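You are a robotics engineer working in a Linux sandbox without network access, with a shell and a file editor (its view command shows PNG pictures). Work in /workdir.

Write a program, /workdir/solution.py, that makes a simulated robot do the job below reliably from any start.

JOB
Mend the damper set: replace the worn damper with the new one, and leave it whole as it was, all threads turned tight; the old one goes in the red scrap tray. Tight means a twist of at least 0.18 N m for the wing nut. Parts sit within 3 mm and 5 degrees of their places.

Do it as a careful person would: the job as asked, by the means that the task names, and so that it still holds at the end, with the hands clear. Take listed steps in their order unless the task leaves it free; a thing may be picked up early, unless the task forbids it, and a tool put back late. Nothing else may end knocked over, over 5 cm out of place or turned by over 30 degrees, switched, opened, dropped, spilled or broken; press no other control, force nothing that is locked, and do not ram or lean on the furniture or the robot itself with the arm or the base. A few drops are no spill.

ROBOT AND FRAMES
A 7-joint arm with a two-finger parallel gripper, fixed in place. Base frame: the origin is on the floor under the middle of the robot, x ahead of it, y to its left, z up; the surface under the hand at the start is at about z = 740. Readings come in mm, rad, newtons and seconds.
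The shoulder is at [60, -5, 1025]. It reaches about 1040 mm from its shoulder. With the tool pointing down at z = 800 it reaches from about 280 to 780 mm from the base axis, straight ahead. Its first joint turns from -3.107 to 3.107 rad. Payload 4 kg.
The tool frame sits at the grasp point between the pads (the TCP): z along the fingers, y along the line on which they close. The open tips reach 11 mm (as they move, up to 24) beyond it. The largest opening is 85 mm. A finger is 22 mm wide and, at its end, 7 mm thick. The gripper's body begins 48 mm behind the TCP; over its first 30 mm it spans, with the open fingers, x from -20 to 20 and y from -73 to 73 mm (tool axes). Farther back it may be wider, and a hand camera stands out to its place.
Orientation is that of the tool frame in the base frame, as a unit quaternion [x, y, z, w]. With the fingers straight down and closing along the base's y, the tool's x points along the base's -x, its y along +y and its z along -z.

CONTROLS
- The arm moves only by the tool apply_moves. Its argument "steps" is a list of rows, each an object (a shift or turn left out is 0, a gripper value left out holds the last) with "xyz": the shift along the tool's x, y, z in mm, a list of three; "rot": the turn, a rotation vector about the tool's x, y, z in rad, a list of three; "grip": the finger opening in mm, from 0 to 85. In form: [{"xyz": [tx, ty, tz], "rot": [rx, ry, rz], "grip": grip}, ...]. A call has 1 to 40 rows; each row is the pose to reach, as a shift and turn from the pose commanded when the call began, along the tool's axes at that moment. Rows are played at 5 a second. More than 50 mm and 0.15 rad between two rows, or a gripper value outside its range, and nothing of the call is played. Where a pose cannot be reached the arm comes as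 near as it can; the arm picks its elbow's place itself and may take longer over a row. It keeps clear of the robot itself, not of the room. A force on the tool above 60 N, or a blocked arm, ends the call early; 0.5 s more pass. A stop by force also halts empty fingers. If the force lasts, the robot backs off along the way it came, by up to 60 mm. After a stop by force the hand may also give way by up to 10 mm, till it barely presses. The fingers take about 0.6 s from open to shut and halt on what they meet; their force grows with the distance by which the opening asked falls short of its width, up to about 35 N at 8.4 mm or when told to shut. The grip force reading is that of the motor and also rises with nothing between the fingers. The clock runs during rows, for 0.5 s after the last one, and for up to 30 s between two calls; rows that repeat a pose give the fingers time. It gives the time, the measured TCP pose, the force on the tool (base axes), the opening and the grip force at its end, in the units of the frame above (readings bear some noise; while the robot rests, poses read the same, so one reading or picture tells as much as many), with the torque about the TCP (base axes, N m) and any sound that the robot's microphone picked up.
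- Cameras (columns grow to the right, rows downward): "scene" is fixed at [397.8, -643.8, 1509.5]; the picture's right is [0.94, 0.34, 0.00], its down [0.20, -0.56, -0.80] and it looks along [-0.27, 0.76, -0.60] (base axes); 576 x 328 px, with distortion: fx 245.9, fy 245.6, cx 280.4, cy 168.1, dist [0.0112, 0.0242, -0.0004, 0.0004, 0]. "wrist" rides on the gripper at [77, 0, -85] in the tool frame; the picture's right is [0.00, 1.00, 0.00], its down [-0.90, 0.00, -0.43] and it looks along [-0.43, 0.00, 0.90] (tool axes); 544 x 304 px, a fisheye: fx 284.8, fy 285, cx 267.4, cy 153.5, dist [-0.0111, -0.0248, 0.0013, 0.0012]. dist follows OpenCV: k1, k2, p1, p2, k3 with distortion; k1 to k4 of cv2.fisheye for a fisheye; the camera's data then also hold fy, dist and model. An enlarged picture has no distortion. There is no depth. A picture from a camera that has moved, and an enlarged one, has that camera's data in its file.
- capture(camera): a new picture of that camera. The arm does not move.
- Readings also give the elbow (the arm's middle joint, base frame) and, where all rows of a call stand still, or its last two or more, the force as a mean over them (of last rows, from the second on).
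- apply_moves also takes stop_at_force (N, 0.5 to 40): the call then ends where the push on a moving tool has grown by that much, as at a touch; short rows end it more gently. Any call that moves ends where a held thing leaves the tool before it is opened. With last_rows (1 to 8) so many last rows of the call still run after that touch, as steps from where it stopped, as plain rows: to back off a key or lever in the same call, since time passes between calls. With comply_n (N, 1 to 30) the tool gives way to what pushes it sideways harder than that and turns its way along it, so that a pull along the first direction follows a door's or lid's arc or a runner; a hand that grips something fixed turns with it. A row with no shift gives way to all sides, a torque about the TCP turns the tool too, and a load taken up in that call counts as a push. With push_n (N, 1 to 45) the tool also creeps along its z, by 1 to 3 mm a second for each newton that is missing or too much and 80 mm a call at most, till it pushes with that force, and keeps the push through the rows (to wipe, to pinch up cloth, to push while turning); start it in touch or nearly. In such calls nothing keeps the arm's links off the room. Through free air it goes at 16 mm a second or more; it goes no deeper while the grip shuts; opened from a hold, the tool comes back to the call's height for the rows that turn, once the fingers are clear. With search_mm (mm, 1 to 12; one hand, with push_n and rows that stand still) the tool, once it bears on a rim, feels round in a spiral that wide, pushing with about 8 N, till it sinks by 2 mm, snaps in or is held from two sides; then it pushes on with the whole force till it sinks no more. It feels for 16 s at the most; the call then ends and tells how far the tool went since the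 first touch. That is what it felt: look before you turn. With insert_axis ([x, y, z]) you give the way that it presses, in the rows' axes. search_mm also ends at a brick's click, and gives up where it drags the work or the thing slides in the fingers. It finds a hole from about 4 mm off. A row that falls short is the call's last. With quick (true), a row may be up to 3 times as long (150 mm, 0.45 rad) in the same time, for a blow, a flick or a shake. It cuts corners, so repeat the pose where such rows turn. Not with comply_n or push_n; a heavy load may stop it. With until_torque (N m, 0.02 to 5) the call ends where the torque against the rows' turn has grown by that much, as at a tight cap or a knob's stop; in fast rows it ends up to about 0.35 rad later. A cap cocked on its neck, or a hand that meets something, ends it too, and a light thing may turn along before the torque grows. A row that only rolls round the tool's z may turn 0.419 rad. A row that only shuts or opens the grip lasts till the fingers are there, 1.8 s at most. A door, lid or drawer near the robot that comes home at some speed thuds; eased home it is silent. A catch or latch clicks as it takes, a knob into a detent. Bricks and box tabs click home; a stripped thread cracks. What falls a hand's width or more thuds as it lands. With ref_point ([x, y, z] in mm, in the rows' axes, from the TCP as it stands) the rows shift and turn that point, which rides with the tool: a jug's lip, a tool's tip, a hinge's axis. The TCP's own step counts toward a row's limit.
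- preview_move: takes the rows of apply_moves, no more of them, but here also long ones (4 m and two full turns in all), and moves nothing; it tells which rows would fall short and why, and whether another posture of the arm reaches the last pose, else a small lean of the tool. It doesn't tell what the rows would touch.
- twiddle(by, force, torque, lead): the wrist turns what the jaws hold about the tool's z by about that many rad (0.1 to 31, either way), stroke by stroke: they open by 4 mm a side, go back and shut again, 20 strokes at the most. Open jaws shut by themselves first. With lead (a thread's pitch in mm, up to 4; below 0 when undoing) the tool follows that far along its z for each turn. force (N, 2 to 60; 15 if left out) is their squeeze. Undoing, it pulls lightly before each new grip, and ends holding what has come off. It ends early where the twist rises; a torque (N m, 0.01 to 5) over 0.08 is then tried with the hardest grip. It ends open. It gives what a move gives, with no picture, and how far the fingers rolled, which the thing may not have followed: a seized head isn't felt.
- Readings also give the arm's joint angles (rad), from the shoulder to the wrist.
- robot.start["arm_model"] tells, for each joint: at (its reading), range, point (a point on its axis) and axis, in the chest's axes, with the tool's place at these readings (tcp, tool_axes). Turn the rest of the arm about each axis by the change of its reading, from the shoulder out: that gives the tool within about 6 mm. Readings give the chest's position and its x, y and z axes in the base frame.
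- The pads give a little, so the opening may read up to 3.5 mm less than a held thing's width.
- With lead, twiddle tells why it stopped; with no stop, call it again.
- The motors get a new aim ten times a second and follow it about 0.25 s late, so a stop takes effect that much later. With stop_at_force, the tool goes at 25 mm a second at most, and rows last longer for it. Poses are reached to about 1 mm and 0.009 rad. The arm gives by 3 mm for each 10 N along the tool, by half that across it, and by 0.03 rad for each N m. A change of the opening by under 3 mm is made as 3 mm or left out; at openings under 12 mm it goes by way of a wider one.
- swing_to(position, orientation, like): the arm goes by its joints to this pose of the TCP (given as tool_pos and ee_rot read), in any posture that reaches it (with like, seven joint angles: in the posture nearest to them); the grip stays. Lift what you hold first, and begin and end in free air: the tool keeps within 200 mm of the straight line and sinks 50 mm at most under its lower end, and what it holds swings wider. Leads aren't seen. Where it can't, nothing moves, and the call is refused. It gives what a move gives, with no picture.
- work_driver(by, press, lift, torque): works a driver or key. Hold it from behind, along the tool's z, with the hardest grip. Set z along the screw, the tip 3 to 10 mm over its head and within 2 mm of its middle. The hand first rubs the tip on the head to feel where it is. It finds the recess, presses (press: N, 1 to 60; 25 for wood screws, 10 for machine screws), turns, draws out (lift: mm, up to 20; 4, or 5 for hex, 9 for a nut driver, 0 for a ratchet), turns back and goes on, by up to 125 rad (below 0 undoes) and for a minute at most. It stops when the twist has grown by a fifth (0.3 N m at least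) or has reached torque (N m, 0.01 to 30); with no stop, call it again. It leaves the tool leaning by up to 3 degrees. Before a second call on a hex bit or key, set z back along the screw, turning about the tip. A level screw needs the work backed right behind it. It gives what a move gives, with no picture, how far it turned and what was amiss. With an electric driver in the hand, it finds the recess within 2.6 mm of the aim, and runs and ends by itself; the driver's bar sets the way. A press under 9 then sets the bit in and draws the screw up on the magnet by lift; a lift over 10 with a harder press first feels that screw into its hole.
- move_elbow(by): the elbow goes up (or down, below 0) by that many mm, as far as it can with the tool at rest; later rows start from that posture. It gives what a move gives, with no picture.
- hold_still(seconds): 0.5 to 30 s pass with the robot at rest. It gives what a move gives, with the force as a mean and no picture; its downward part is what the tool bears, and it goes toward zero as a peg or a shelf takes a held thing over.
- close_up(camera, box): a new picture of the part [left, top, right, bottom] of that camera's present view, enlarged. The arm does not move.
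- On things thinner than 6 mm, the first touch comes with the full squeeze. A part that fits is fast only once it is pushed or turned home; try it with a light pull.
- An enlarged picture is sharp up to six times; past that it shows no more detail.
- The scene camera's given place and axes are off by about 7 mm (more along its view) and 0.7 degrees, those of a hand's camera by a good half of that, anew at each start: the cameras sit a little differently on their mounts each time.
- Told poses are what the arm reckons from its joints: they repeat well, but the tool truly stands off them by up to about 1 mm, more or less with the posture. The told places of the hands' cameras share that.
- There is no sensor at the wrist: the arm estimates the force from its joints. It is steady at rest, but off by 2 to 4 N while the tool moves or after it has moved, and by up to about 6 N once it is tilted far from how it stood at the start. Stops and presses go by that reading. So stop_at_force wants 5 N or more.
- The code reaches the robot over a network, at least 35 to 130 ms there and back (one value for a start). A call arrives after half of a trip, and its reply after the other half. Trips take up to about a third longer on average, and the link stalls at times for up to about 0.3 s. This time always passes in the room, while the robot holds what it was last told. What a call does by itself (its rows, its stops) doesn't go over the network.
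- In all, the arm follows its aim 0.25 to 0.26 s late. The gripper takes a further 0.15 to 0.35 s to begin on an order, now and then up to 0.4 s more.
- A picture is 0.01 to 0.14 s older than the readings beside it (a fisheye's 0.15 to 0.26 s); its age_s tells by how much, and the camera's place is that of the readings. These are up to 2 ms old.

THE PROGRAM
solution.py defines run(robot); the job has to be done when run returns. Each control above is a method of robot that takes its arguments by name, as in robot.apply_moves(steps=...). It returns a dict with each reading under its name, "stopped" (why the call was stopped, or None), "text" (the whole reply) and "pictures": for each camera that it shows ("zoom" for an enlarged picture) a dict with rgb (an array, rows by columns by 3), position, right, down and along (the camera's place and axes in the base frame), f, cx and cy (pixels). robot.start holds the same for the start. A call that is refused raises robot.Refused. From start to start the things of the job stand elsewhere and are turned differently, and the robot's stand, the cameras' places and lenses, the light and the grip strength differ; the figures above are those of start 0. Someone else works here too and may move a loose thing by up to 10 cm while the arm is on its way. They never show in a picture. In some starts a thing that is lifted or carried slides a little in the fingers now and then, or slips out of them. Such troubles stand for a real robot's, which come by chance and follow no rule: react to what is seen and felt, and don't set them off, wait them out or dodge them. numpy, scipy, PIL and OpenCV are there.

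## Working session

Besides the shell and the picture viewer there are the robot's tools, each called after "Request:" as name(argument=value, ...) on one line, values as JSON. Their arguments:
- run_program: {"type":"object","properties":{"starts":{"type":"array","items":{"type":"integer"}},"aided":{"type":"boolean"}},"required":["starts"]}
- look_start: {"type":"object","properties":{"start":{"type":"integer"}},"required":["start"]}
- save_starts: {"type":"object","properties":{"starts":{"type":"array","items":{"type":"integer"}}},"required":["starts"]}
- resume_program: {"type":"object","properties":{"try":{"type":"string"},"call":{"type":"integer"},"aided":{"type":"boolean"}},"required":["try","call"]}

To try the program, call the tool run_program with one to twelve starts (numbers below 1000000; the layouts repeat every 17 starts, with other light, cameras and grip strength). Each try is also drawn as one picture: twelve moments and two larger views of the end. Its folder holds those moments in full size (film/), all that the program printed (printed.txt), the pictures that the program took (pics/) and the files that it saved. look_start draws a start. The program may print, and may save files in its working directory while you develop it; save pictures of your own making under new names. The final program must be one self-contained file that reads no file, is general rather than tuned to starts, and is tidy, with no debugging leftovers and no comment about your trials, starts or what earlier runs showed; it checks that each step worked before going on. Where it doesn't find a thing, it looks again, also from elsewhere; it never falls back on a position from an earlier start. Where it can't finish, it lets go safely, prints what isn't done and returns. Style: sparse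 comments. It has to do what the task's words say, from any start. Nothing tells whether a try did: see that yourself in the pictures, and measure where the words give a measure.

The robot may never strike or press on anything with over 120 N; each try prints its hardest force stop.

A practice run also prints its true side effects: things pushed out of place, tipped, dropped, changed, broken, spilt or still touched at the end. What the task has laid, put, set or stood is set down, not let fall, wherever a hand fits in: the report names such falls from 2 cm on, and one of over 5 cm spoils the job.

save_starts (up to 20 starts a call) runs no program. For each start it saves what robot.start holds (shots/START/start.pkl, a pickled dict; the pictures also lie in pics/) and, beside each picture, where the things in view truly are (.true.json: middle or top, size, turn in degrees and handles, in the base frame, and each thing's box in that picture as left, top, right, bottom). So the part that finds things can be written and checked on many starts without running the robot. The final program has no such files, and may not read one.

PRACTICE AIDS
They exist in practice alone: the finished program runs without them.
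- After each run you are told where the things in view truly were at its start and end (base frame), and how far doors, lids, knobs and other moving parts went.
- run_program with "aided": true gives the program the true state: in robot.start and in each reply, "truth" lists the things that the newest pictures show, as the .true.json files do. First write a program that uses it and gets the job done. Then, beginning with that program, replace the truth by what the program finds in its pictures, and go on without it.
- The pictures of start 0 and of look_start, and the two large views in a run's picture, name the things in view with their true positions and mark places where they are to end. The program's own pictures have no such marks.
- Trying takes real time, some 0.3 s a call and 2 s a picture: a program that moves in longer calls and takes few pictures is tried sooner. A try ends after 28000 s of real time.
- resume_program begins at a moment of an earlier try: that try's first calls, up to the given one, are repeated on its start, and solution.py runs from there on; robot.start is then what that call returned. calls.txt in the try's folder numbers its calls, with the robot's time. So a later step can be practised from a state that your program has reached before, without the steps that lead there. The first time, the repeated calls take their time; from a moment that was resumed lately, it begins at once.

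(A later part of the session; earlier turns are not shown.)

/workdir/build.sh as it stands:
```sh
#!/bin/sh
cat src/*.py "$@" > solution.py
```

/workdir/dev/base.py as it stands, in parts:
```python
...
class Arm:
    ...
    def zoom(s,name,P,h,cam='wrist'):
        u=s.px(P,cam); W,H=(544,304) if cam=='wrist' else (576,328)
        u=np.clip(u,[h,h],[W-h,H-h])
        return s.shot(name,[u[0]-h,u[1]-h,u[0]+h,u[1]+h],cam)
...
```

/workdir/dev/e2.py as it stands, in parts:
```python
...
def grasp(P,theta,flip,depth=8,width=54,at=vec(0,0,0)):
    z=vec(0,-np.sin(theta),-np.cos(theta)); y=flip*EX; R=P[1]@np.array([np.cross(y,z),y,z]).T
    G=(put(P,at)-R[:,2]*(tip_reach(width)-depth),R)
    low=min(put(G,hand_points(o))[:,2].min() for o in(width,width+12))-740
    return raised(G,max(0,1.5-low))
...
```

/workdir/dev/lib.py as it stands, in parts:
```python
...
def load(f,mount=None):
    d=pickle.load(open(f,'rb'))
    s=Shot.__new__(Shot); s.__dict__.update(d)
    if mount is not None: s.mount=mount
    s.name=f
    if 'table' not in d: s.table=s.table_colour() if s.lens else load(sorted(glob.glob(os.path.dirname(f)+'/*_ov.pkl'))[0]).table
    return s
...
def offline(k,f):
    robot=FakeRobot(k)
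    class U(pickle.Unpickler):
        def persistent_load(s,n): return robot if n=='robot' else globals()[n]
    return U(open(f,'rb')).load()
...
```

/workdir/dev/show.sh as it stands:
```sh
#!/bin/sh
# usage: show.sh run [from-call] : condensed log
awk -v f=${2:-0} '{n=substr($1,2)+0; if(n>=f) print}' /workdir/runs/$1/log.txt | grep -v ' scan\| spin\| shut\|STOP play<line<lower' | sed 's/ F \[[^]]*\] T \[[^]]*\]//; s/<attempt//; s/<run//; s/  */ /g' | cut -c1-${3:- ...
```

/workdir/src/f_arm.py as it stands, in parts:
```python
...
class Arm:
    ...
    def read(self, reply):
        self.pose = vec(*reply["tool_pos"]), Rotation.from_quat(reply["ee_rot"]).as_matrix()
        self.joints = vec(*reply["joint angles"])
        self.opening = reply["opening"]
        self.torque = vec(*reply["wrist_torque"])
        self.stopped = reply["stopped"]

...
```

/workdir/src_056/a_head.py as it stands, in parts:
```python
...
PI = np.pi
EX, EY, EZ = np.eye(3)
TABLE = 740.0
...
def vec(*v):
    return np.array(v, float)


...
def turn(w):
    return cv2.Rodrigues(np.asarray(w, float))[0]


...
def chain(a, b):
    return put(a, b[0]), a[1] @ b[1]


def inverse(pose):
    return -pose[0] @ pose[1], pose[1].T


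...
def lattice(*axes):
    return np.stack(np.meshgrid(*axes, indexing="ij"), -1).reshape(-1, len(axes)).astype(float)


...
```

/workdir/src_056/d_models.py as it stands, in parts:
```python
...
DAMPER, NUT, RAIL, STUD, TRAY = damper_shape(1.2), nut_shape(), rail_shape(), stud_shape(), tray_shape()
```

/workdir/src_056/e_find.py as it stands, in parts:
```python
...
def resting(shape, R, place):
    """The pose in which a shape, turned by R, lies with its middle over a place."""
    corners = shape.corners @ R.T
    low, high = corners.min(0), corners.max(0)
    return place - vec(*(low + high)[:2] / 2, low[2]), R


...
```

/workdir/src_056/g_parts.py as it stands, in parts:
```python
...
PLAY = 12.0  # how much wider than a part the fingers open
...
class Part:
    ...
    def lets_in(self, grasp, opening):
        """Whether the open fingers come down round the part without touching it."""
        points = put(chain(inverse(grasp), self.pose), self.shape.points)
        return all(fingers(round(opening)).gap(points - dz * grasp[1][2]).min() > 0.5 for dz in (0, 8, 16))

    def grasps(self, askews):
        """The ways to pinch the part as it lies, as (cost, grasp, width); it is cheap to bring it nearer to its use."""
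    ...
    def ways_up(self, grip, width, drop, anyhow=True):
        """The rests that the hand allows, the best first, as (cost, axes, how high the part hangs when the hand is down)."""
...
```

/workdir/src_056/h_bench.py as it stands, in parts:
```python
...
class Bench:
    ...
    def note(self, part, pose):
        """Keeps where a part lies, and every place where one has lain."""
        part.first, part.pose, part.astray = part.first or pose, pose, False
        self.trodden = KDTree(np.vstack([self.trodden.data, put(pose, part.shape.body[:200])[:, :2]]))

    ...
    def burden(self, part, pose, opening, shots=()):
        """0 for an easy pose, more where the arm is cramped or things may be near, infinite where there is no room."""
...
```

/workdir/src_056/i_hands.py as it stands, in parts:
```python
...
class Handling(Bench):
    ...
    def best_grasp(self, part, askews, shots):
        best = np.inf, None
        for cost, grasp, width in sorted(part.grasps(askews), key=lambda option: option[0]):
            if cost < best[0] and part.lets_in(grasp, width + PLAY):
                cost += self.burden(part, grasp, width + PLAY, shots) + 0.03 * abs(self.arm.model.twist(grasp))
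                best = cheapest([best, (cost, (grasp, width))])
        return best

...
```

View /workdir/runs/057_start100/film.png

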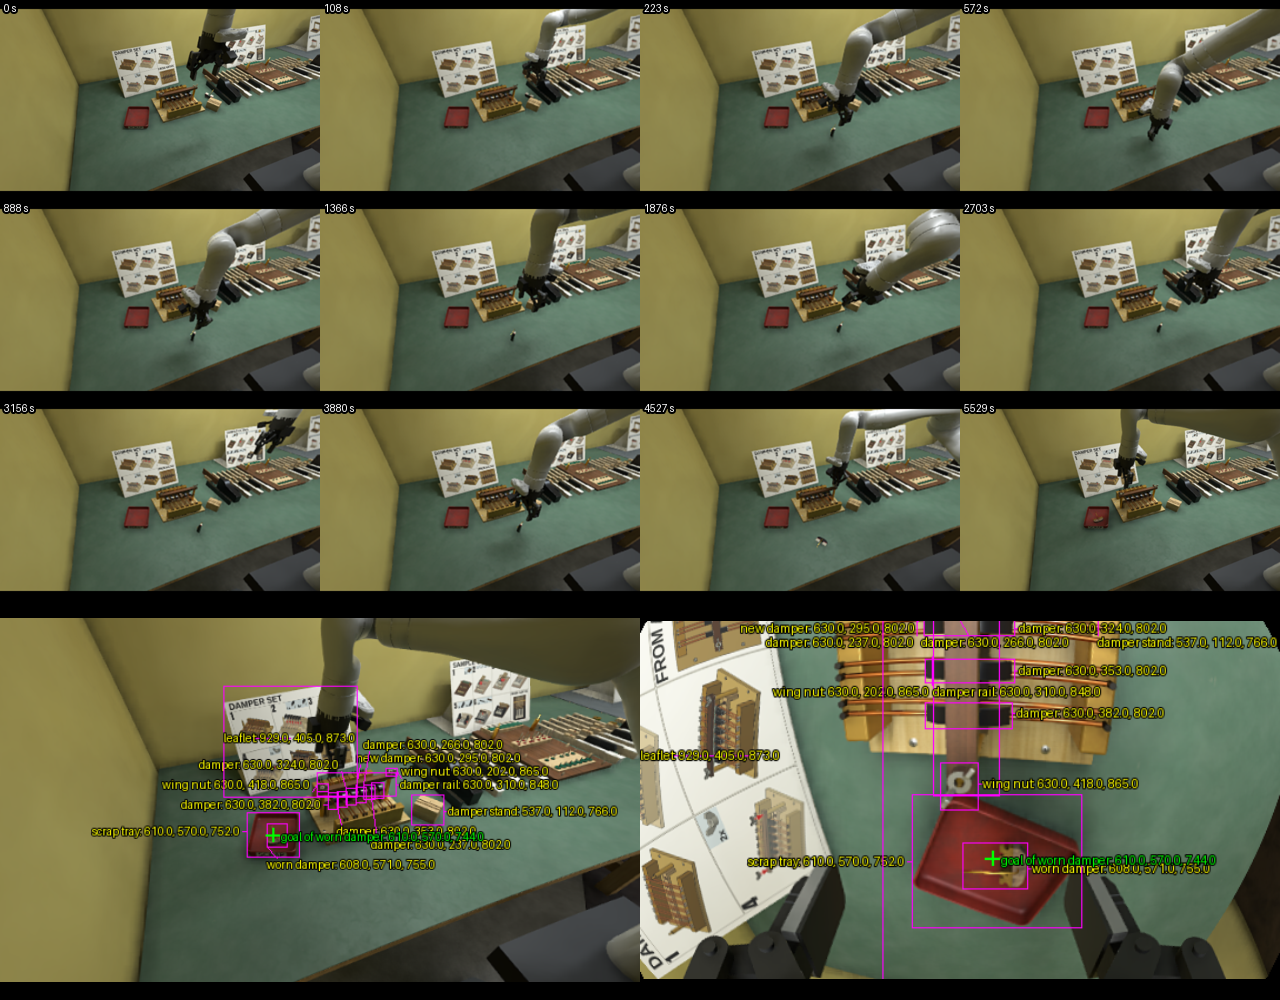

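```bash
cd /workdir && ls runs/057_start100/pics | wc -l; ls runs/057_start100/pics | grep png | head -80 | tr '\n' ' '; echo; grep -n -v -E 'hold_still$|apply_moves$|move_elbow$' runs/057_start100/calls.txt | sed -n 1,90p | cut -d: -f2 | tr '\n' ';'; cat dev/rs.sh dev/sum.sh; ls dev
```

```text
1408
000_scene.png 000_wrist.png 002_wrist.png 007_wrist.png 009_zoom.png 013_zoom.png 018_zoom.png 023_zoom.png 028_zoom.png 033_zoom.png 037_wrist.png 041_wrist.png 046_wrist.png 051_wrist.png 055_wrist.png 060_wrist.png 064_wrist.png 069_wrist.png 074_wrist.png 079_zoom.png 084_zoom.png 088_wrist.png 093_wrist.png 1000_zoom.png 1004_zoom.png 1008_zoom.png 1012_zoom.png 1015_wrist.png 1019_wrist.png 101_zoom.png 1023_wrist.png 1026_wrist.png 1029_wrist.png 1033_wrist.png 1038_wrist.png 1042_wrist.png 1045_wrist.png 1049_wrist.png 1052_wrist.png 1055_wrist.png 1059_wrist.png 1062_wrist.png 1065_wrist.png 1069_wrist.png 1073_wrist.png 1076_wrist.png 1080_wrist.png 1084_wrist.png 1088_wrist.png 1091_wrist.png 1094_wrist.png 1098_wrist.png 1101_wrist.png 1104_wrist.png 1108_wrist.png 1112_wrist.png 1115_wrist.png 1118_wrist.png 111_zoom.png 1121_wrist.png 1124_zoom.png 1127_zoom.png 1132_zoom.png 1137_wrist.png 1142_zoom.png 1151_zoom.png 1155_zoom.png 1169_zoom.png 1172_zoom.png 1176_zoom.png 1179_wrist.png 1182_wrist.png 1185_wrist.png 1188_zoom.png 1191_zoom.png 1194_zoom.png 1197_zoom.png 1200_zoom.png 1204_zoom.png 1207_wrist.png 
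2 1.1 s capture;6 11.9 s capture;8 13.4 s close_up;11 16.7 s close_up;15 23.4 s close_up;19 28.8 s close_up;23 36.2 s close_up;27 41.8 s close_up;30 53.1 s capture;33 57.8 s capture;37 64.0 s capture;41 70.0 s capture;44 73.5 s capture;48 79.4 s capture;52 83.9 s capture;56 88.8 s capture;60 95.1 s capture;64 102.1 s close_up;68 110.4 s close_up;71 116.2 s capture;75 123.4 s capture;82 133.8 s close_up;91 144.0 s close_up;100 161.8 s capture;103 166.4 s capture;107 172.5 s capture;111 178.5 s capture;114 181.9 s capture;117 186.1 s capture;120 189.7 s capture;123 193.2 s capture;127 196.4 s capture;131 199.6 s capture;134 213.2 s close_up;137 217.4 s close_up;141 223.4 s close_up;144 243.2 s capture;149 250.2 s close_up;158 259.6 s close_up;162 262.8 s close_up;176 281.5 s close_up;179 286.8 s close_up;182 293.9 s close_up;185 299.1 s capture;189 305.7 s capture;192 313.4 s capture;195 318.3 s close_up;198 325.5 s close_up;201 328.0 s close_up;205 335.6 s close_up;208 340.6 s capture;212 346.8 s close_up;215 353.5 s close_up;219 361.4 s capture;223 369.4 s capture;226 374.4 s capture;230 380.2 s capture;233 387.6 s capture;236 393.2 s capture;240 399.8 s capture;243 407.0 s capture;247 413.2 s capture;251 419.6 s capture;254 427.6 s capture;257 433.0 s capture;260 438.4 s capture;263 445.9 s capture;267 455.4 s capture;271 462.2 s capture;274 469.4 s capture;277 475.6 s capture;280 481.2 s capture;283 489.1 s capture;286 492.3 s capture;289 496.9 s capture;293 502.7 s capture;296 507.1 s capture;299 510.5 s capture;302 514.7 s capture;305 518.4 s capture;308 521.6 s capture;311 524.0 s capture;314 526.5 s capture;317 539.7 s close_up;320 543.9 s close_up;324 549.8 s close_up;329 569.0 s close_up;338 578.3 s close_up;342 581.2 s close_up;356 600.1 s close_up;#!/bin/sh
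/workdir/dev/show.sh $1 ${2:-0} 200 | grep 'LOOP\|TROUBLE\|found\|hold take\|way \|SHOVE\|spot [a-z]* \|LOCATED.*None\|BARE' | grep -v 'TROUBLE attempt' | sed 's/take<[a-z_<]*//; s/ [0-9]*s\]/]/' | cut -c1-110
#!/bin/sh
# usage: sum.sh NNN : troubles and tightening per run
for d in /workdir/runs/$1_start*; do echo "== $(basename $d) $(tail -1 $d/log.txt | cut -c1-40)"; grep 'TROUBLE\|SOUND\|left the' $d/log.txt | sed 's/; the commanded.*//; s/stopped in //' | cut -c1-150 | head -${2:-8};  grep -A1 'spin -0.16' $d/log.txt | grep -o 'T \[[^]]*\]\|opened.*' | awk '{printf "%s ",$NF}'; grep 'TRUE slot new' $d/log.txt | tail -1 | cut -d' ' -f8-; done
D.pkl
D2.pkl
base.py
dampers.pkl
dbg.py
drop.py
ds.py
e1.py
e10.py
e11.py
e12.py
e13.py
e2.py
e3.py
e4.py
e5.py
e6.py
e7.py
e8.py
e9.py
ed.py
f_arm_old.py
felts.pkl
lib.py
loc.py
loc2.py
locv.py
m2.py
m3.py
margins.py
measure.py
mont.py
room.py
rs.sh
show.sh
slips.py
sum.sh
t1.py
t2.py
t3.py
t_36.py
t_rail.py
t_room.py
t_shove.py
t_spot.py
t_spot2.py
tri.py
v.py
```

```bash
cd /workdir && cat dev/mont.py; python3 - <<'E'
import glob,os,cv2,numpy as np
fs=sorted(glob.glob('runs/057_start100/pics/*.png'),key=lambda f:int(os.path.basename(f).split('_')[0]))
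fs=[f for f in fs if 74<=int(os.path.basename(f).split('_')[0])<=275]
print([os.path.basename(f) for f in fs])
zs=[f for f in fs if 'zoom' in f][:20]
tiles=[]
for f in zs:
    im=cv2.imread(f); im=cv2.resize(im,(300,300)); cv2.putText(im,os.path.basename(f)[:4],(5,20),0,0.7,(0,255,255),2); tiles.append(im)
while len(tiles)%5: tiles.append(tiles[0]*0)
cv2.imwrite('/tmp/m100.png',np.vstack([np.hstack(tiles[i:i+5]) for i in range(0,len(tiles),5)]))
E
```

```text
import sys,cv2,numpy as np
out=sys.argv[1]; cols=int(sys.argv[2]); fs=sys.argv[3:]
ims=[cv2.imread(f) for f in fs]
h=max(i.shape[0] for i in ims); w=max(i.shape[1] for i in ims)
rows=(len(ims)+cols-1)//cols
M=np.zeros((rows*h,cols*w,3),np.uint8)
for k,(im,f) in enumerate(zip(ims,fs)):
    im=im.copy(); cv2.putText(im,f.split('/')[-1][:-4],(4,14),0,0.5,(0,255,255),1)
    M[k//cols*h:k//cols*h+im.shape[0],k%cols*w:k%cols*w+im.shape[1]]=im
cv2.imwrite(out,M)
['074_wrist.png', '079_zoom.png', '084_zoom.png', '088_wrist.png', '093_wrist.png', '101_zoom.png', '111_zoom.png', '122_wrist.png', '126_wrist.png', '130_wrist.png', '135_wrist.png', '138_wrist.png', '142_wrist.png', '145_wrist.png', '148_wrist.png', '153_wrist.png', '157_wrist.png', '161_zoom.png', '164_zoom.png', '169_zoom.png', '173_wrist.png', '178_zoom.png', '188_zoom.png', '192_zoom.png', '207_zoom.png', '211_zoom.png', '214_zoom.png', '217_wrist.png', '222_wrist.png', '225_wrist.png', '228_zoom.png', '232_zoom.png', '235_zoom.png', '239_zoom.png', '242_wrist.png', '247_zoom.png', '250_zoom.png', '254_wrist.png', '259_wrist.png', '262_wrist.png', '266_wrist.png', '270_wrist.png', '273_wrist.png']
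```

View /tmp/m100.png

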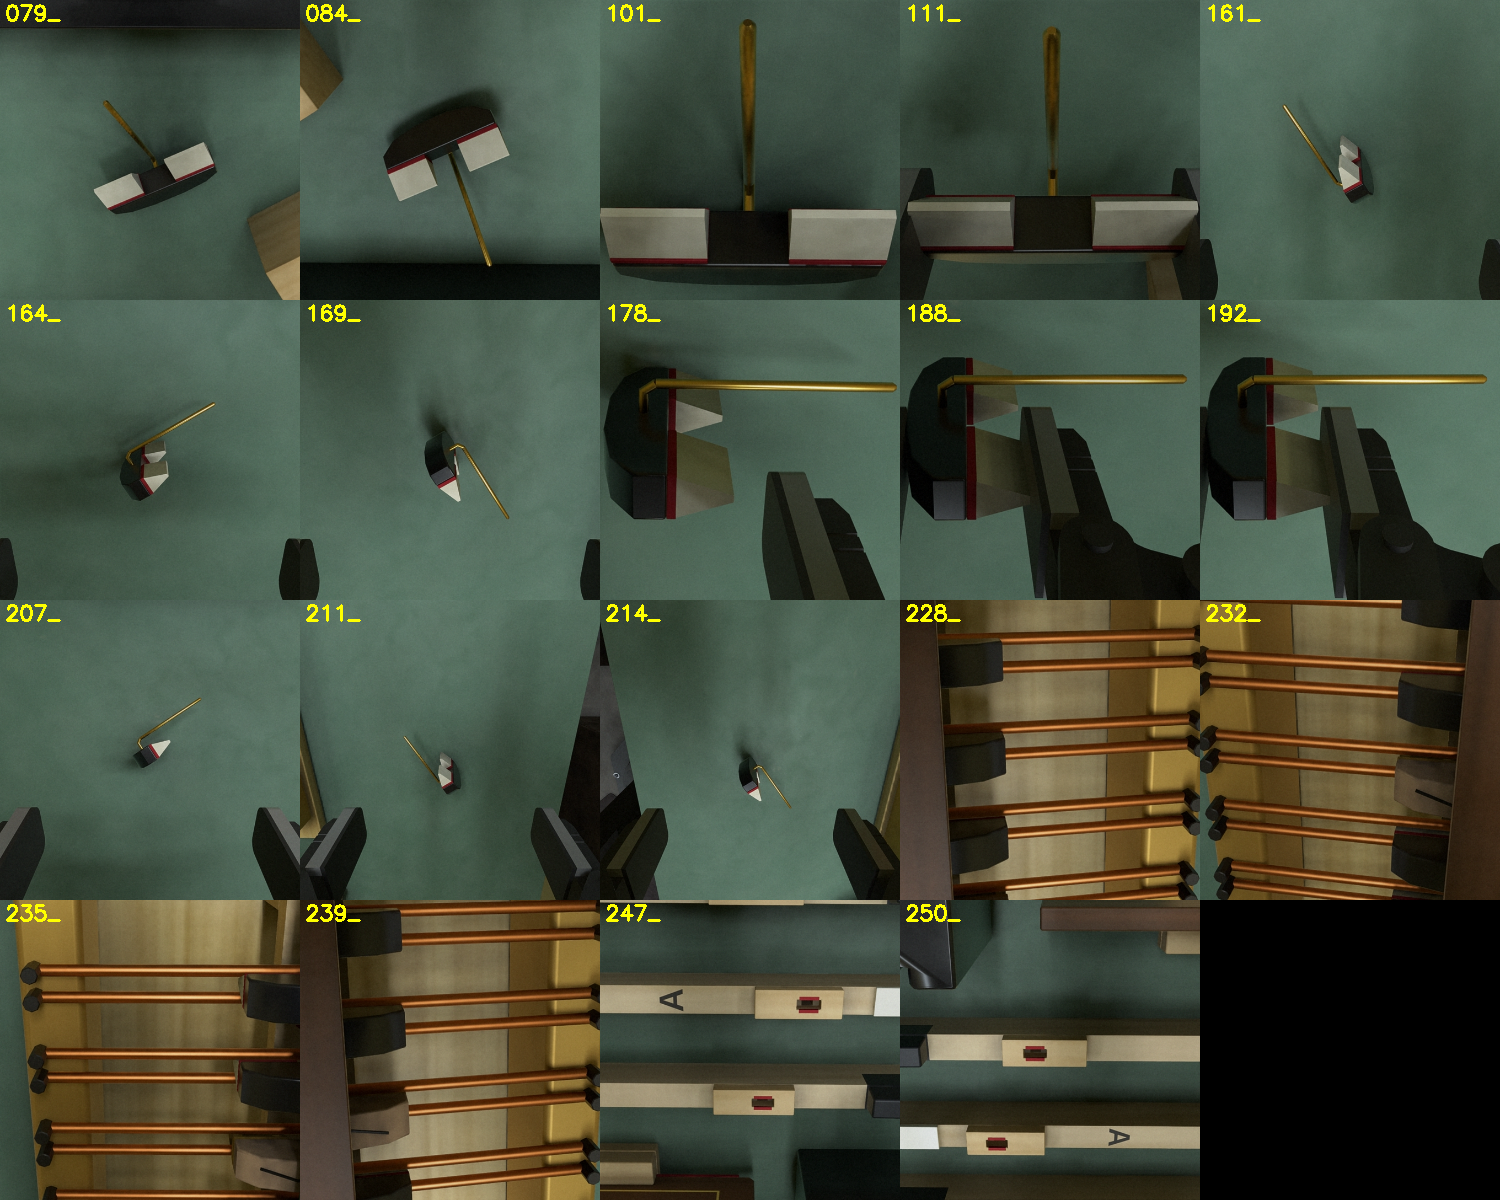

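```bash
cd /workdir && cp solution.py solution_057.py && cat > dev/lim.py <<'E'

LIMIT[0]=365
E
./build.sh dev/dbg.py dev/lim.py && cat dev/show.sh && cat dev/drop.py | head -60
```

```text
#!/bin/sh
# usage: show.sh run [from-call] : condensed log
awk -v f=${2:-0} '{n=substr($1,2)+0; if(n>=f) print}' /workdir/runs/$1/log.txt | grep -v ' scan\| spin\| shut\|STOP play<line<lower' | sed 's/ F \[[^]]*\] T \[[^]]*\]//; s/<attempt//; s/<run//; s/  */ /g' | cut -c1-${3:-200}


import random
random.seed(int(time.time()*1000))
DROPS=random.sample(['nut_off0','nut_off1','rail_off','worn_out','worn_out','new_in','new_in','rail_back','nut_on0','nut_on1'],3)
log('DROPS',DROPS)
def _drop(k,kw):
    job=_job[0]
    if k!='apply_moves' or not job or STEP[0] not in DROPS or not job.holding or not job.arm.held or len(kw)>1: return
    arm=job.arm; part=job.holding
    if 'xyz' not in kw['steps'][0] or caller(3,2).startswith(('spin','play<line<is_thr','play<line<settle')) or 'is_threaded' in caller(3,5) or 'settle' in caller(3,5): return
    for i,row in enumerate(kw['steps']):
        P=chain(chain(arm.aim,(vec(*row['xyz']),turn(row['rot']))),part.grip)
        q=put(inverse(job.frame),put(P,part.shape.middle))
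        near=(abs(q[:2])<[130,165]).all() or part is job.worn
        if near and random.random()<(0.04 if part is job.worn else 0.05 if part is job.rail else .12):
            DROPS.remove(STEP[0]); r=arm.robot.r
            r.apply_moves(steps=kw['steps'][:i+1]); r.apply_moves(steps=[{'grip':min(85,arm.held+14)}]); r.hold_still(seconds=1)
            arm.read(r.apply_moves(steps=[{'grip':0}])); arm.aim=arm.pose; _cnt[0]+=4
            log('DROP',STEP[0],part.name,q.round(),arm.opening,caller(3,6)); arm.check_hold()
            log('NOT DROPPED'); raise Trouble('x')
HOOKS.append(_drop)
```

Request:
run_program(starts=[100], aided=true)

```text
start 100: the program crashed; ended at 611 s after 366 calls; force stops 0; side effects: dm nut1 is still touched; picture: runs/058_start100/film.png
truly, at the start (base frame, mm): damper middle [630.0, 382.0, 802.0], turned -90.0 degrees; damper middle [630.0, 353.0, 802.0], turned -90.0 degrees; damper middle [630.0, 324.0, 802.0], turned -90.0 degrees; new damper middle [635.0, 62.0, 764.0], turned -65.0 degrees; damper middle [630.0, 266.0, 802.0], turned -90.0 degrees; damper middle [630.0, 237.0, 802.0], turned -90.0 degrees; damper rail middle [630.0, 310.0, 848.0], turned -90.0 degrees; wing nut middle [630.0, 418.0, 865.0], turned -90.0 degrees; wing nut middle [630.0, 202.0, 865.0], turned -90.0 degrees; worn damper middle [630.0, 295.0, 802.0], turned -90.0 degrees; red scrap tray top [609.0, 570.0, 744.0], turned 69.0 degrees; damper stand middle [537.0, 112.0, 766.0], turned -58.0 degrees; scrap tray middle [609.0, 570.0, 752.0], turned -111.0 degrees
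truly, at the end (base frame, mm): damper middle [630.0, 382.0, 802.0], turned -90.0 degrees; damper middle [630.0, 353.0, 802.0], turned -90.0 degrees; damper middle [630.0, 324.0, 802.0], turned -90.0 degrees; new damper middle [409.0, 320.0, 751.0], turned -37.0 degrees; damper middle [630.0, 266.0, 802.0], turned -90.0 degrees; damper middle [630.0, 237.0, 802.0], turned -90.0 degrees; damper rail middle [630.0, 310.0, 848.0], turned -90.0 degrees; wing nut middle [630.0, 418.0, 869.0], turned 121.0 degrees; wing nut middle [450.0, 220.0, 749.0], turned -79.0 degrees; worn damper middle [630.0, 295.0, 802.0], turned -90.0 degrees; red scrap tray top [609.0, 570.0, 744.0], turned 69.0 degrees; scrap tray middle [609.0, 570.0, 752.0], turned -111.0 degrees; leaflet middle [929.0, 405.0, 873.0], turned -85.0 degrees; damper stand middle [537.0, 112.0, 766.0], turned -58.0 degrees; key slip middle [640.0, 1.0, 757.0], turned 0.0 degrees
Traceback (most recent call last):
  File "solution.py", line 2140, in run
    def run(robot): _run(Counted(robot))
                    ~~~~^^^^^^^^^^^^^^^^
  File "solution.py", line 2023, in run
    job.attempt(step, *args)
    ~~~~~~~~~~~^^^^^^^^^^^^^
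  File "solution.py", line 2135, in _attempt
    log('STEP',step.__name__,[getattr(x,'name',x) for x in a]); r=_att(self,step,*a,**k)
                                                                  ~~~~^^^^^^^^^^^^^^^^^^
  File "solution.py", line 1707, in attempt
    return step(*args)
  File "solution.py", line 1785, in nut_off
    self.unscrew(nut)
    ~~~~~~~~~~~~^^^^^
  File "solution.py", line 1771, in unscrew
    if not self.is_threaded():
           ~~~~~~~~~~~~~~~~^^
  File "solution.py", line 1755, in is_threaded
    arm.line(home)
    ~~~~~~~~^^^^^^
  File "solution.py", line 868, in line
    return self.play(stepwise(self.aim, goal, step, 0.12), **options)
           ~~~~~~~~~^^^^^^^^^^^^^^^^^^^^^^^^^^^^^^^^^^^^^^^^^^^^^^^^^
  File "solution.py", line 858, in play
    self.read(self.robot.apply_moves(steps=[{"xyz": p.tolist(), "rot": rotvec(R).tolist()} for p, R in rows],
              ~~~~~~~~~~~~~~~~~~~~~~^^^^^^^^^^^^^^^^^^^^^^^^^^^^^^^^^^^^^^^^^^^^^^^^^^^^^^^^^^^^^^^^^^^^^^^^^
  File "solution.py", line 2102, in f
    if _cnt[0]>LIMIT[0]: raise RuntimeError('too many calls')
                         ^^^^^^^^^^^^^^^^^^^^^^^^^^^^^^^^^^^^
RuntimeError: too many calls
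```

```bash
cd /workdir && cp solution_057.py solution.py && ls runs/058_start100/*.pickle; cat dev/base.py dev/lib.py | head -80; echo ------; cat dev/t_36.py | head -40; echo -----; cat dev/e11.py; echo ----; cat dev/e12.py; echo ----; cat dev/e13.py
```

```text
runs/058_start100/fits.pickle
runs/058_start100/state_nut_off0_284.pickle
runs/058_start100/state_prepare_50.pickle
runs/058_start100/state_ready_damper_162.pickle
import numpy as np, cv2, pickle
from scipy.spatial.transform import Rotation as Rot
np.set_printoptions(suppress=True,precision=2,linewidth=160)
def unit(v):
    v=np.asarray(v,float); return v/np.linalg.norm(v)
def rv(w): return cv2.Rodrigues(np.asarray(w,float))[0]
def logr(R): return Rot.from_matrix(R).as_rotvec()
def rz(a): return rv([0,0,a])
DOWN=np.diag([-1.,1,-1])
def down(yaw,pitch=0,roll=0):
    return rz(yaw)@DOWN@rv([0,pitch,0])@rv([roll,0,0])

class Kin:
    def __init__(s,start):
        m=start['arm_model']; C=np.array(start['chest axes'],float).T; c=np.array(start['chest position'],float)
        s.q0=np.array(m['at']); s.lim=np.array(m['range'])
        s.pt=np.array(m['point'])@C.T+c; s.ax=np.array([unit(a) for a in m['axis']])@C.T
        s.p0=C@m['tcp']+c; s.R0=Rot.from_matrix(C@np.array(m['tool_axes']).T).as_matrix()
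    def fk(s,q):
        R=np.eye(3); t=np.zeros(3); P=[]; A=[]
        for i in range(7):
            P.append(R@s.pt[i]+t); A.append(R@s.ax[i])
            Q=rv(s.ax[i]*(q[i]-s.q0[i])); t=t+R@(s.pt[i]-Q@s.pt[i]); R=R@Q
        p=R@s.p0+t; P=np.array(P); A=np.array(A)
        return p,R@s.R0,np.vstack([np.cross(A,p-P).T/300,A.T]),P
    def ik(s,p,R,q,margin=0.1,it=60,pull=0.3):
        q=np.array(q,float); lo=s.lim[:,0]+margin; hi=s.lim[:,1]-margin
        for k in range(it):
            a,B,J,_=s.fk(q); e=np.r_[(p-a)/300,logr(R@B.T)]
            Ji=J.T@np.linalg.inv(J@J.T+1e-3*np.eye(6))
            g=-q*np.array([0,0,1,0,.15,0,.05])*pull*(k<it-12)
            d=Ji@e+g-Ji@(J@g); d*=min(1,0.4/max(np.abs(d).max(),1e-9))
            q=np.clip(q+d,lo,hi)
        a,B,J,_=s.fk(q)
        return q,np.linalg.norm(p-a)+100*np.linalg.norm(logr(R@B.T))
    def solve(s,p,R):
        az=np.arctan2(p[1]-s.pt[0][1],p[0]-s.pt[0][0]); yaw=np.arctan2(R[1,0],R[0,0])
        best=None
        for q5,q6 in((0,1.3),(1.2,1.0),(-1.2,1.0),(0,-0.5)):
            q7=(yaw-az+np.pi)%(2*np.pi)-np.pi
            q,e=s.ik(p,R,[az,.6,0,1.3,q5,q6,q7])
            c=100*max(e-1,0)+q[2]**2+.15*q[4]**2+.1*q[6]**2
            if best is None or c<best[0]: best=(c,q,e)
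        return best[1:]

class Arm:
    def __init__(s,robot):
        s.r=robot; s.take(robot.start); s.sync()
        if 'arm_model' in robot.start: s.k=Kin(robot.start)
        else: s.k=Kin(pickle.load(open('/workdir/shots/0/start.pkl','rb')))
    def take(s,o):
        s.o=o; s.pos=np.array(o['tool_pos'],float); s.rot=Rot.from_quat(o['ee_rot']).as_matrix()
        s.f=np.array(o['ft_force'],float); s.q=np.array(o['joint angles'])
        return o
    def sync(s):
        s.p=s.pos.copy(); s.R=s.rot.copy()
    def log(s,tag=''):
        o=s.o
        extra=[l for l in o['text'].split('\n') if l.split(':')[0] not in('t','tool_pos','ee_rot','ft_force','wrist_torque','opening','gripper_force','joint angles','elbow','chest position','chest axes',"joints allow a turn about the tool's z of")]
        print(tag,'t',o['t'],'pos',s.pos,'err',s.pos-s.p,np.degrees(logr(s.rot@s.R.T)),'F',s.f,'T',o['wrist_torque'],'g',o['opening'],o['gripper_force'],'q',s.q,o['stopped'] or '',extra or '')
    def move(s,p=None,R=None,grip=None,step=40,rstep=0.13,hold=0,**kw):
        p=s.p if p is None else np.asarray(p,float); R=s.R if R is None else R
        while True:
            d=s.R.T@(p-s.p); w=logr(s.R.T@R)
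            n=max(1,int(np.ceil(max(np.linalg.norm(d)/step,np.linalg.norm(w)/rstep))))
            m=min(n,40-hold)
            rows=[{'xyz':(d*k/n).tolist(),'rot':(w*k/n).tolist()} for k in range(1,m+1)]
            rows+=[dict(rows[-1]) for _ in range(hold)]
            if grip is not None:
                for r in rows: r['grip']=grip
            o=s.take(s.r.apply_moves(steps=rows,**kw))
            if o['stopped']:
                s.log('STOP'); s.sync(); return o
            s.p=s.p+s.R@d*m/n; s.R=s.R@rv(w*m/n)
            if np.linalg.norm(s.p-s.pos)>12: s.log('SHORT'); raise RuntimeError('short')
            if m==n: return o
    def grip(s,g,hold=1):
        return s.take(s.r.apply_moves(steps=[{'grip':g}]*hold))
    def swing(s,p,R,like=None):
        if like is None: like,e=s.k.solve(np.array(p,float),R); print('ik',like,e)
------
exec(open('/workdir/dev/t_room.py').read().split("if __name__")[0])
job=upg(offline(2,glob.glob('/workdir/runs/037_start36/state_nut_on0*')[0])); part=job.nuts[1]
f=[f for f in fits('/workdir/runs/043_start36') if 'any_fit' in f[1]][-1]; job.note(part,f[4][0]); nos=[x[0] for x in f[3]]
print(job.tray[0],heading(job.tray[1][:,0]),job.worn.pose[0])
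for play in (12,):
    G=list(part.grasps(np.vstack([lattice([0],part.leans,[0]),ASKEW])))
    L=[g for g in G if part.lets_in(g[1],g[2]+play)]
    W=[(min(w.values()),w,g) for g in L for w in [why(job,part,g[1],g[2]+play)]]
    W.sort(key=lambda x:-x[0]); print(play,len(G),len(L),Counter(g[2] for g in L))
    for m,w,g in W[:4]: print('  ',g[2],round(g[0],1),g[1][1][:,2],{k:round(float(v),1) for k,v in w.items()})
montage([overlay(s,[(NUT,part.pose),(DAMPER,job.worn.pose)]) for s in [shot('043_start36',n) for n in nos]],3)
-----


import glob, random
def run(robot):
    t=robot.start['t']; R,cnt=next((r,c) for r,c,tt in CASES if abs(tt-t)<3)
    job=rejoin(robot,glob.glob(f'/workdir/runs/{R}/state_*_{cnt}.pickle')[0],cnt); arm=job.arm; LIMIT[0]=9000
    part=PART(job); rnd=random.Random(time.time())
    for k in range(LOOPS):
        c0=_cnt[0]
        try: job.attempt(job.fetch,part,tries=7)
        except Trouble as e: print('FAILED',k,e); break
        print(k,_cnt[0]-c0,end=' | '); log('LOOP',k,_cnt[0]-c0)
        if k==LOOPS-1: break
        for _ in range(200):
            p=put(job.bench,vec(rnd.uniform(-230,-170),rnd.uniform(-200,200),rnd.uniform(*HIGH)))
            g=(p,turn(rnd.uniform(*TILT)*turn(rnd.uniform(0,7)*EZ)[:,0])@pointing(rnd.uniform(0,7) if part is not job.rail else job.ahead+PI/2+rnd.uniform(-.4,.4)))
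            if arm.model.ease(g)>.3 and arm.shortfall(g,10)<0 and all(norm(q[0][:2]-p[:2])>90 for s,q in job.others(part)): break
        try:
            arm.go(g); job.let_go(part,arm.held+20); arm.rise(30)
        except Trouble: job.free_hand()
    job.withdraw()
----


import glob, random
CASES=[('048_start41',706,1169.1,568)]
for d in glob.glob('/workdir/runs/048_start4[02-7]'):
    c=int(glob.glob(d+'/state_new_in*')[0].split('_')[-1].split('.')[0])
    CASES.append((d.split('/')[-1],c,float(open(d+'/calls.txt').read().split('\n')[c-1].split()[1]),c))
def run(robot):
    R,cnt,_,c=min(CASES,key=lambda x:abs(x[2]-robot.start['t']))
    job=rejoin(robot,f'/workdir/runs/{R}/state_new_in_{c}.pickle',cnt); arm=job.arm; LIMIT[0]=9000
    part=job.rail; part.astray=c!=cnt; rnd=random.Random(time.time())
    for k in range(5):
        c0=_cnt[0]
        try: job.attempt(job.fetch,part,tries=7)
        except Trouble as e: print('FAILED',k,e); break
        print(k,_cnt[0]-c0,end=' | '); log('LOOP',k,_cnt[0]-c0)
        if k==4: break
        for _ in range(200):
            p=put(job.bench,vec(rnd.uniform(-230,-170),rnd.uniform(-200,100),rnd.uniform(90,120)))
            yaw=job.ahead+PI/2+rnd.uniform(-.4,.4)
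            g=(p,turn(rnd.choice([-1,1])*rnd.uniform(.85,1.1)*turn(yaw*EZ)[:,0])@pointing(yaw))
            if arm.model.ease(g)>.2 and arm.shortfall(g,10)<0 and all(norm(q[0][:2]-p[:2])>70 for s,q in job.others(part)): break
        try:
            arm.go(g); job.let_go(part,arm.held+20); arm.rise(30)
        except Trouble: job.free_hand()
    with suppress(Trouble): job.attempt(job.rail_back)
    job.withdraw()
----


def run(robot):
    job=rejoin(robot,'/workdir/runs/053_start54/state_rail_off_461.pickle',495); arm=job.arm
    w=job.worn; job.note(w,chain(job.frame,SLOTS[job.slot])); w.pose=(vec(659.8,358.5,943.9),w.pose[1]); w.astray=True
    job.attempt(job.worn_out)
    job.withdraw()
```

```bash
cd /workdir && python3 - <<'E'
import glob,os,cv2,numpy as np,json
fs=sorted(glob.glob('runs/057_start100/pics/*zoom.png'),key=lambda f:int(os.path.basename(f).split('_')[0]))
out=[]
for f in fs:
    j=json.load(open(f[:-4]+'.json'))
    n=int(os.path.basename(f).split('_')[0])
    if j['position'][2]<900 and 150<n<2900: out.append(f); print(n,np.round(j['position']),np.round(j['along'],2),np.round(j['right'],2))
tiles=[]
for f in out[:35]:
    im=cv2.imread(f); im=cv2.resize(im,(210,210)); cv2.putText(im,os.path.basename(f)[:4],(5,20),0,0.7,(0,255,255),2); tiles.append(im)
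while len(tiles)%7: tiles.append(tiles[0]*0)
cv2.imwrite('/tmp/m100.png',np.vstack([np.hstack(tiles[i:i+7]) for i in range(0,len(tiles),7)]))
E
```

```text
2478 [276. 345. 848.] [ 0.7   0.47 -0.54] [-0.56  0.83 -0.  ]
2487 [275. 344. 857.] [ 0.7   0.47 -0.53] [-0.56  0.83  0.  ]
2494 [346. 440. 899.] [ 0.29 -0.43 -0.86] [-0.83 -0.55 -0.  ]
2526 [470. 422. 860.] [-0.65 -0.13 -0.75] [ 0.54 -0.78 -0.33]
2534 [471. 421. 871.] [-0.65 -0.13 -0.75] [ 0.54 -0.77 -0.33]
2568 [367. 420. 896.] [ 0.28 -0.43 -0.86] [-0.83 -0.56  0.  ]
2583 [320. 497. 794.] [ 0.53 -0.78 -0.34] [ 0.83  0.56 -0.01]
2721 [421. 260. 876.] [ 0.15 -0.4  -0.9 ] [ 0.92  0.38 -0.01]
2839 [324. 530. 875.] [ 0.36 -0.23 -0.9 ] [0.56 0.83 0.  ]
2876 [ 452. -226.  876.] [-0.01  0.43 -0.9 ] [-1.   -0.01  0.01]
```

View /tmp/m100.png

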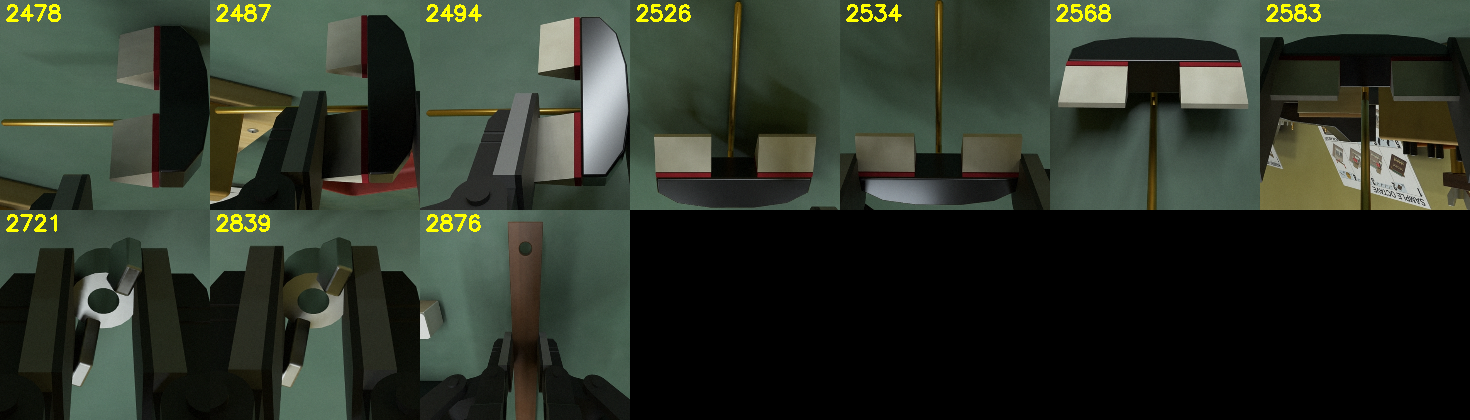

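```bash
cd /workdir && cat dev/t_room.py; grep -n "def offline" -B3 -A25 dev/*.py | head -80; python3 - <<'E'
import json,numpy as np
for n in ('178','188','192'):
    j=json.load(open(f'runs/057_start100/pics/{n}_zoom.json')); print(n,np.round(j['position']),np.round(j['along'],2),np.round(j['right'],2))
E
```

```text
exec(open('/workdir/dev/lib.py').read())
from collections import Counter
def why(self,part,pose,opening):
    ease, wrist = self.arm.model.ease(pose), put(inverse(self.bench), self.arm.model.wrist(pose))
    local = hand_points(round(opening))
    points, margin = put(pose, local), 0.8 + 0.045 * (tip_reach(opening) - local[:, 2])
    h=points[:,2]-TABLE
    return dict(ease=ease-.03, table=(h-margin+1).min(), wrist=min(570-abs(wrist[1]+100),160-wrist[0]),
      others=min([(s.gap(put(inverse(f),points))-margin-6).min() for s,f in self.others(part)]+[99]),
      bulk=(self.bulk[0].gap(put(inverse(self.frame),points))-margin).min(), tray=(TRAY.gap(put(inverse(self.tray),points))-margin).min())
def upg(job):
    job.parts=(*job.nuts,job.rail,job.new,job.worn)
    for p in job.parts: p.shunned=getattr(p,"shunned",[])
    for p in job.parts: p.first=getattr(p,'first',None)
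    return job
def case(run,k,st,get,n):
    job=upg(offline(k,glob.glob(f'/workdir/runs/{run}/state_{st}*')[0])); part=get(job)
    f=[f for f in fit_of(run,n) if 'any_fit' in f[1]][-1]; job.note(part,f[4][0]); return job,part
if __name__=='__main__':
  for a in (('037_start36',2,'nut_on0',lambda j:j.nuts[1],187),('037_start37',3,'worn_out',lambda j:j.new,106)):
    job,part=case(*a)
    for play in (12,5):
        G=list(part.grasps(np.vstack([lattice([0],part.leans,[0]),ASKEW])))
        L=[g for g in G if part.lets_in(g[1],g[2]+play)]
        W=[(min(w.values()),w,g) for g in L for w in [why(job,part,g[1],g[2]+play)]]
        W.sort(key=lambda x:-x[0]); print(a[0],play,len(G),len(L),Counter(g[2] for g in L))
        for m,w,g in W[:4]: print('  ',g[2],round(g[0],1),g[1][1][:,2],{k:round(float(v),1) for k,v in w.items()})
dev/lib.py-29-    return T
dev/lib.py-30-class FakeRobot:
dev/lib.py-31-    def __init__(s,k): s.start=pickle.load(open(f'/workdir/shots/{k}/start.pkl','rb')); s.start.setdefault('stopped',None)
dev/lib.py:32:def offline(k,f):
dev/lib.py-33-    robot=FakeRobot(k)
dev/lib.py-34-    class U(pickle.Unpickler):
dev/lib.py-35-        def persistent_load(s,n): return robot if n=='robot' else globals()[n]
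dev/lib.py-36-    return U(open(f,'rb')).load()
dev/lib.py-37-def shot(run,n): return load(glob.glob(f'/workdir/runs/{run}/{n:03d}_*.pkl')[0])
dev/lib.py-38-def fit_of(run,n,name=None): return [f for f in fits('/workdir/runs/'+run) if n in [x[0] for x in f[3]] and name in (None,f[2])]
dev/lib.py-39-def fits(d): return pickle.load(open(d+'/fits.pickle','rb'))
178 [462. 378. 904.] [-0.37 -0.23 -0.9 ] [ 0.54 -0.84 -0.01]
188 [461. 378. 914.] [-0.37 -0.23 -0.9 ] [ 0.52 -0.85  0.  ]
192 [437. 394. 903.] [-0.36 -0.25 -0.9 ] [ 0.55 -0.83  0.  ]
```

```bash
cd /workdir && cat dev/lib.py | head -28; cat > dev/t_end.py <<'E'
exec(open('/workdir/dev/t_room.py').read().split("if __name__")[0])
import sys
job=offline(15,'/workdir/runs/058_start100/state_prepare_50.pickle'); part=job.new
for yaw in np.arange(8)*PI/4:
  for tilt in (0,):
    pose=resting(DAMPER,turn(yaw*EZ)@turn((PI/2+tilt)*EY),vec(405,335,TABLE)); job.note(part,pose)
    cost,(grasp,width)=job.best_grasp(part,lattice([0],part.leans,[0]),[])
    grip=chain(inverse(grasp),pose)
    print(round(yaw,2),round(cost,2),width,grasp[1][:,2].round(2),[(round(float(c),1),a[2].round(2),round(float(h),1)) for c,a,h in part.ways_up(grip,width,8)])
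G=sorted(part.grasps(lattice([0],part.leans,[0])),key=lambda g:g[0])
for c,g,w in G[:25]:
    grip=chain(inverse(g),pose); wu=part.ways_up(grip,w,3)[0]
    print(round(c,2),w,g[1][:,2].round(2),g[0].round(),part.lets_in(g,w+PLAY),round(job.burden(part,g,w+PLAY),2),wu[1][2].round(2),round(wu[2],1))
E
python3 dev/t_end.py
```

```text
import pickle,sys,glob,json,time,os
for f in sorted(glob.glob('/workdir/src/*.py')): exec(compile(open(f).read(),f,'exec'))
np.set_printoptions(suppress=True,precision=2,linewidth=160)
def load(f,mount=None):
    d=pickle.load(open(f,'rb'))
    s=Shot.__new__(Shot); s.__dict__.update(d)
    if mount is not None: s.mount=mount
    s.name=f
    if 'table' not in d: s.table=s.table_colour() if s.lens else load(sorted(glob.glob(os.path.dirname(f)+'/*_ov.pkl'))[0]).table
    return s
def loads(pattern,mount=None): return [load(f,mount) for f in sorted(glob.glob(pattern))]
def overlay(shot,items,z=1):
    im=cv2.resize(shot.rgb[...,::-1],None,fx=z,fy=z,interpolation=cv2.INTER_CUBIC)
    for shape,pose in items:
        w,l,_=visible_edges(shot,shape,pose,[i for i in items if i[0] is not shape])
        for u in shot.project(put(pose,l)): cv2.circle(im,tuple((((u+.5)*z-.5)*16).round().astype(int)),12,(255,255,0),-1,cv2.LINE_AA,4)
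    return im
def montage(ims,cols,out='/workdir/pics/a.png'):
    ims=[i if i.ndim==3 else cv2.cvtColor(i,cv2.COLOR_GRAY2BGR) for i in ims]
    h=max(i.shape[0] for i in ims); w=max(i.shape[1] for i in ims); rows=(len(ims)+cols-1)//cols
    M=np.zeros((rows*h,cols*w,3),np.uint8)
    for k,im in enumerate(ims): M[k//cols*h:k//cols*h+im.shape[0],k%cols*w:k%cols*w+im.shape[1]]=im
    cv2.imwrite(out,M)
def bgr(s): return np.ascontiguousarray(s.rgb[...,::-1])
def truth(d):
    t=json.load(open(d+'/truth.json')); return (vec(*t['S'][:3]),turn(t['S'][3]*EZ)),t['T']
def start_truth(k):
    T={t['name']:t for f in glob.glob(f'/workdir/shots/{k}/pics/*.true.json') for t in json.load(open(f))['things']}
0.0 4.75 28.0 [ 0.   -0.59 -0.81] [(4.4, array([0., 1., 0.]), 0.0), (7.0, array([-0.81,  0.59,  0.  ]), 0.0)]
0.79 4.76 28.0 [ 0.49 -0.49 -0.72] [(4.3, array([0., 1., 0.]), 0.0), (7.0, array([-0.72,  0.7 ,  0.  ]), 0.0)]
1.57 4.79 28.0 [ 0.64  0.   -0.76] [(4.4, array([0., 1., 0.]), 0.0), (7.0, array([-0.76,  0.64,  0.  ]), 0.0)]
2.36 7.13 28.0 [-0. -0. -1.] [(7.0, array([-1., -0.,  0.]), 0.0)]
3.14 4.97 28.0 [ 0.    0.53 -0.85] [(4.5, array([0., 1., 0.]), 0.0), (7.0, array([-0.85,  0.53, -0.  ]), 0.0)]
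3.93 4.76 28.0 [-0.49  0.49 -0.72] [(4.3, array([0., 1., 0.]), 0.0), (7.0, array([-0.72,  0.7 ,  0.  ]), 0.0)]
4.71 5.08 28.0 [-0.64  0.   -0.76] [(4.4, array([0., 1., 0.]), 0.0), (7.0, array([-0.76,  0.64, -0.  ]), 0.0)]
5.5 4.77 28.0 [-0.33 -0.33 -0.88] [(4.5, array([0., 1., 0.]), 0.0), (7.0, array([-0.88,  0.47, -0.  ]), 0.0)]
4.71 28.0 [-0.49 -0.49 -0.72] [429. 335. 777.] True inf [0. 1. 0.] 0.0
4.71 28.0 [-0.49 -0.49 -0.72] [429. 335. 777.] True inf [0. 1. 0.] 0.0
4.71 28.0 [-0.49 -0.49 -0.72] [429. 335. 789.] True inf [0. 1. 0.] 0.0
4.71 28.0 [-0.49 -0.49 -0.72] [429. 335. 789.] True inf [0. 1. 0.] 0.0
4.71 28.0 [-0.53 -0.53 -0.67] [429. 335. 789.] True inf [0. 1. 0.] 0.0
4.71 28.0 [-0.53 -0.53 -0.67] [429. 335. 789.] True inf [0. 1. 0.] 0.0
4.71 28.0 [-0.53 -0.53 -0.67] [429. 335. 777.] True inf [0. 1. 0.] 0.0
4.71 28.0 [-0.53 -0.53 -0.67] [429. 335. 777.] True inf [0. 1. 0.] 0.0
4.72 28.0 [-0.46 -0.46 -0.76] [428. 334. 790.] True inf [0. 1. 0.] 0.0
4.72 28.0 [-0.46 -0.46 -0.76] [428. 334. 790.] True inf [0. 1. 0.] 0.0
4.72 28.0 [-0.46 -0.46 -0.76] [428. 334. 778.] True inf [0. 1. 0.] 0.0
4.72 28.0 [-0.46 -0.46 -0.76] [428. 334. 778.] True inf [0. 1. 0.] 0.0
4.72 28.0 [-0.56 -0.56 -0.61] [430. 336. 788.] True inf [0. 1. 0.] 0.0
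4.72 28.0 [-0.56 -0.56 -0.61] [430. 336. 788.] True inf [0. 1. 0.] 0.0
4.72 28.0 [-0.56 -0.56 -0.61] [430. 336. 776.] True inf [0. 1. 0.] 0.0
4.72 28.0 [-0.56 -0.56 -0.61] [430. 336. 776.] True inf [0. 1. 0.] 0.0
4.73 28.0 [-0.42 -0.42 -0.81] [428. 334. 779.] False inf [0. 1. 0.] 0.0
4.73 28.0 [-0.42 -0.42 -0.81] [428. 334. 791.] True inf [0. 1. 0.] 0.0
4.73 28.0 [-0.49 -0.49 -0.72] [429. 335. 766.] True inf [0. 1. 0.] 0.0
4.73 28.0 [-0.49 -0.49 -0.72] [429. 335. 766.] True inf [0. 1. 0.] 0.0
4.73 28.0 [-0.46 -0.46 -0.76] [428. 334. 766.] False inf [0. 1. 0.] 0.0
4.73 28.0 [-0.46 -0.46 -0.76] [428. 334. 766.] False inf [0. 1. 0.] 0.0
4.73 28.0 [-0.53 -0.53 -0.67] [429. 335. 765.] True inf [0. 1. 0.] 0.0
4.73 28.0 [-0.53 -0.53 -0.67] [429. 335. 765.] True inf [0. 1. 0.] 0.0
4.73 28.0 [-0.42 -0.42 -0.81] [428. 334. 767.] False inf [0. 1. 0.] 0.0
```

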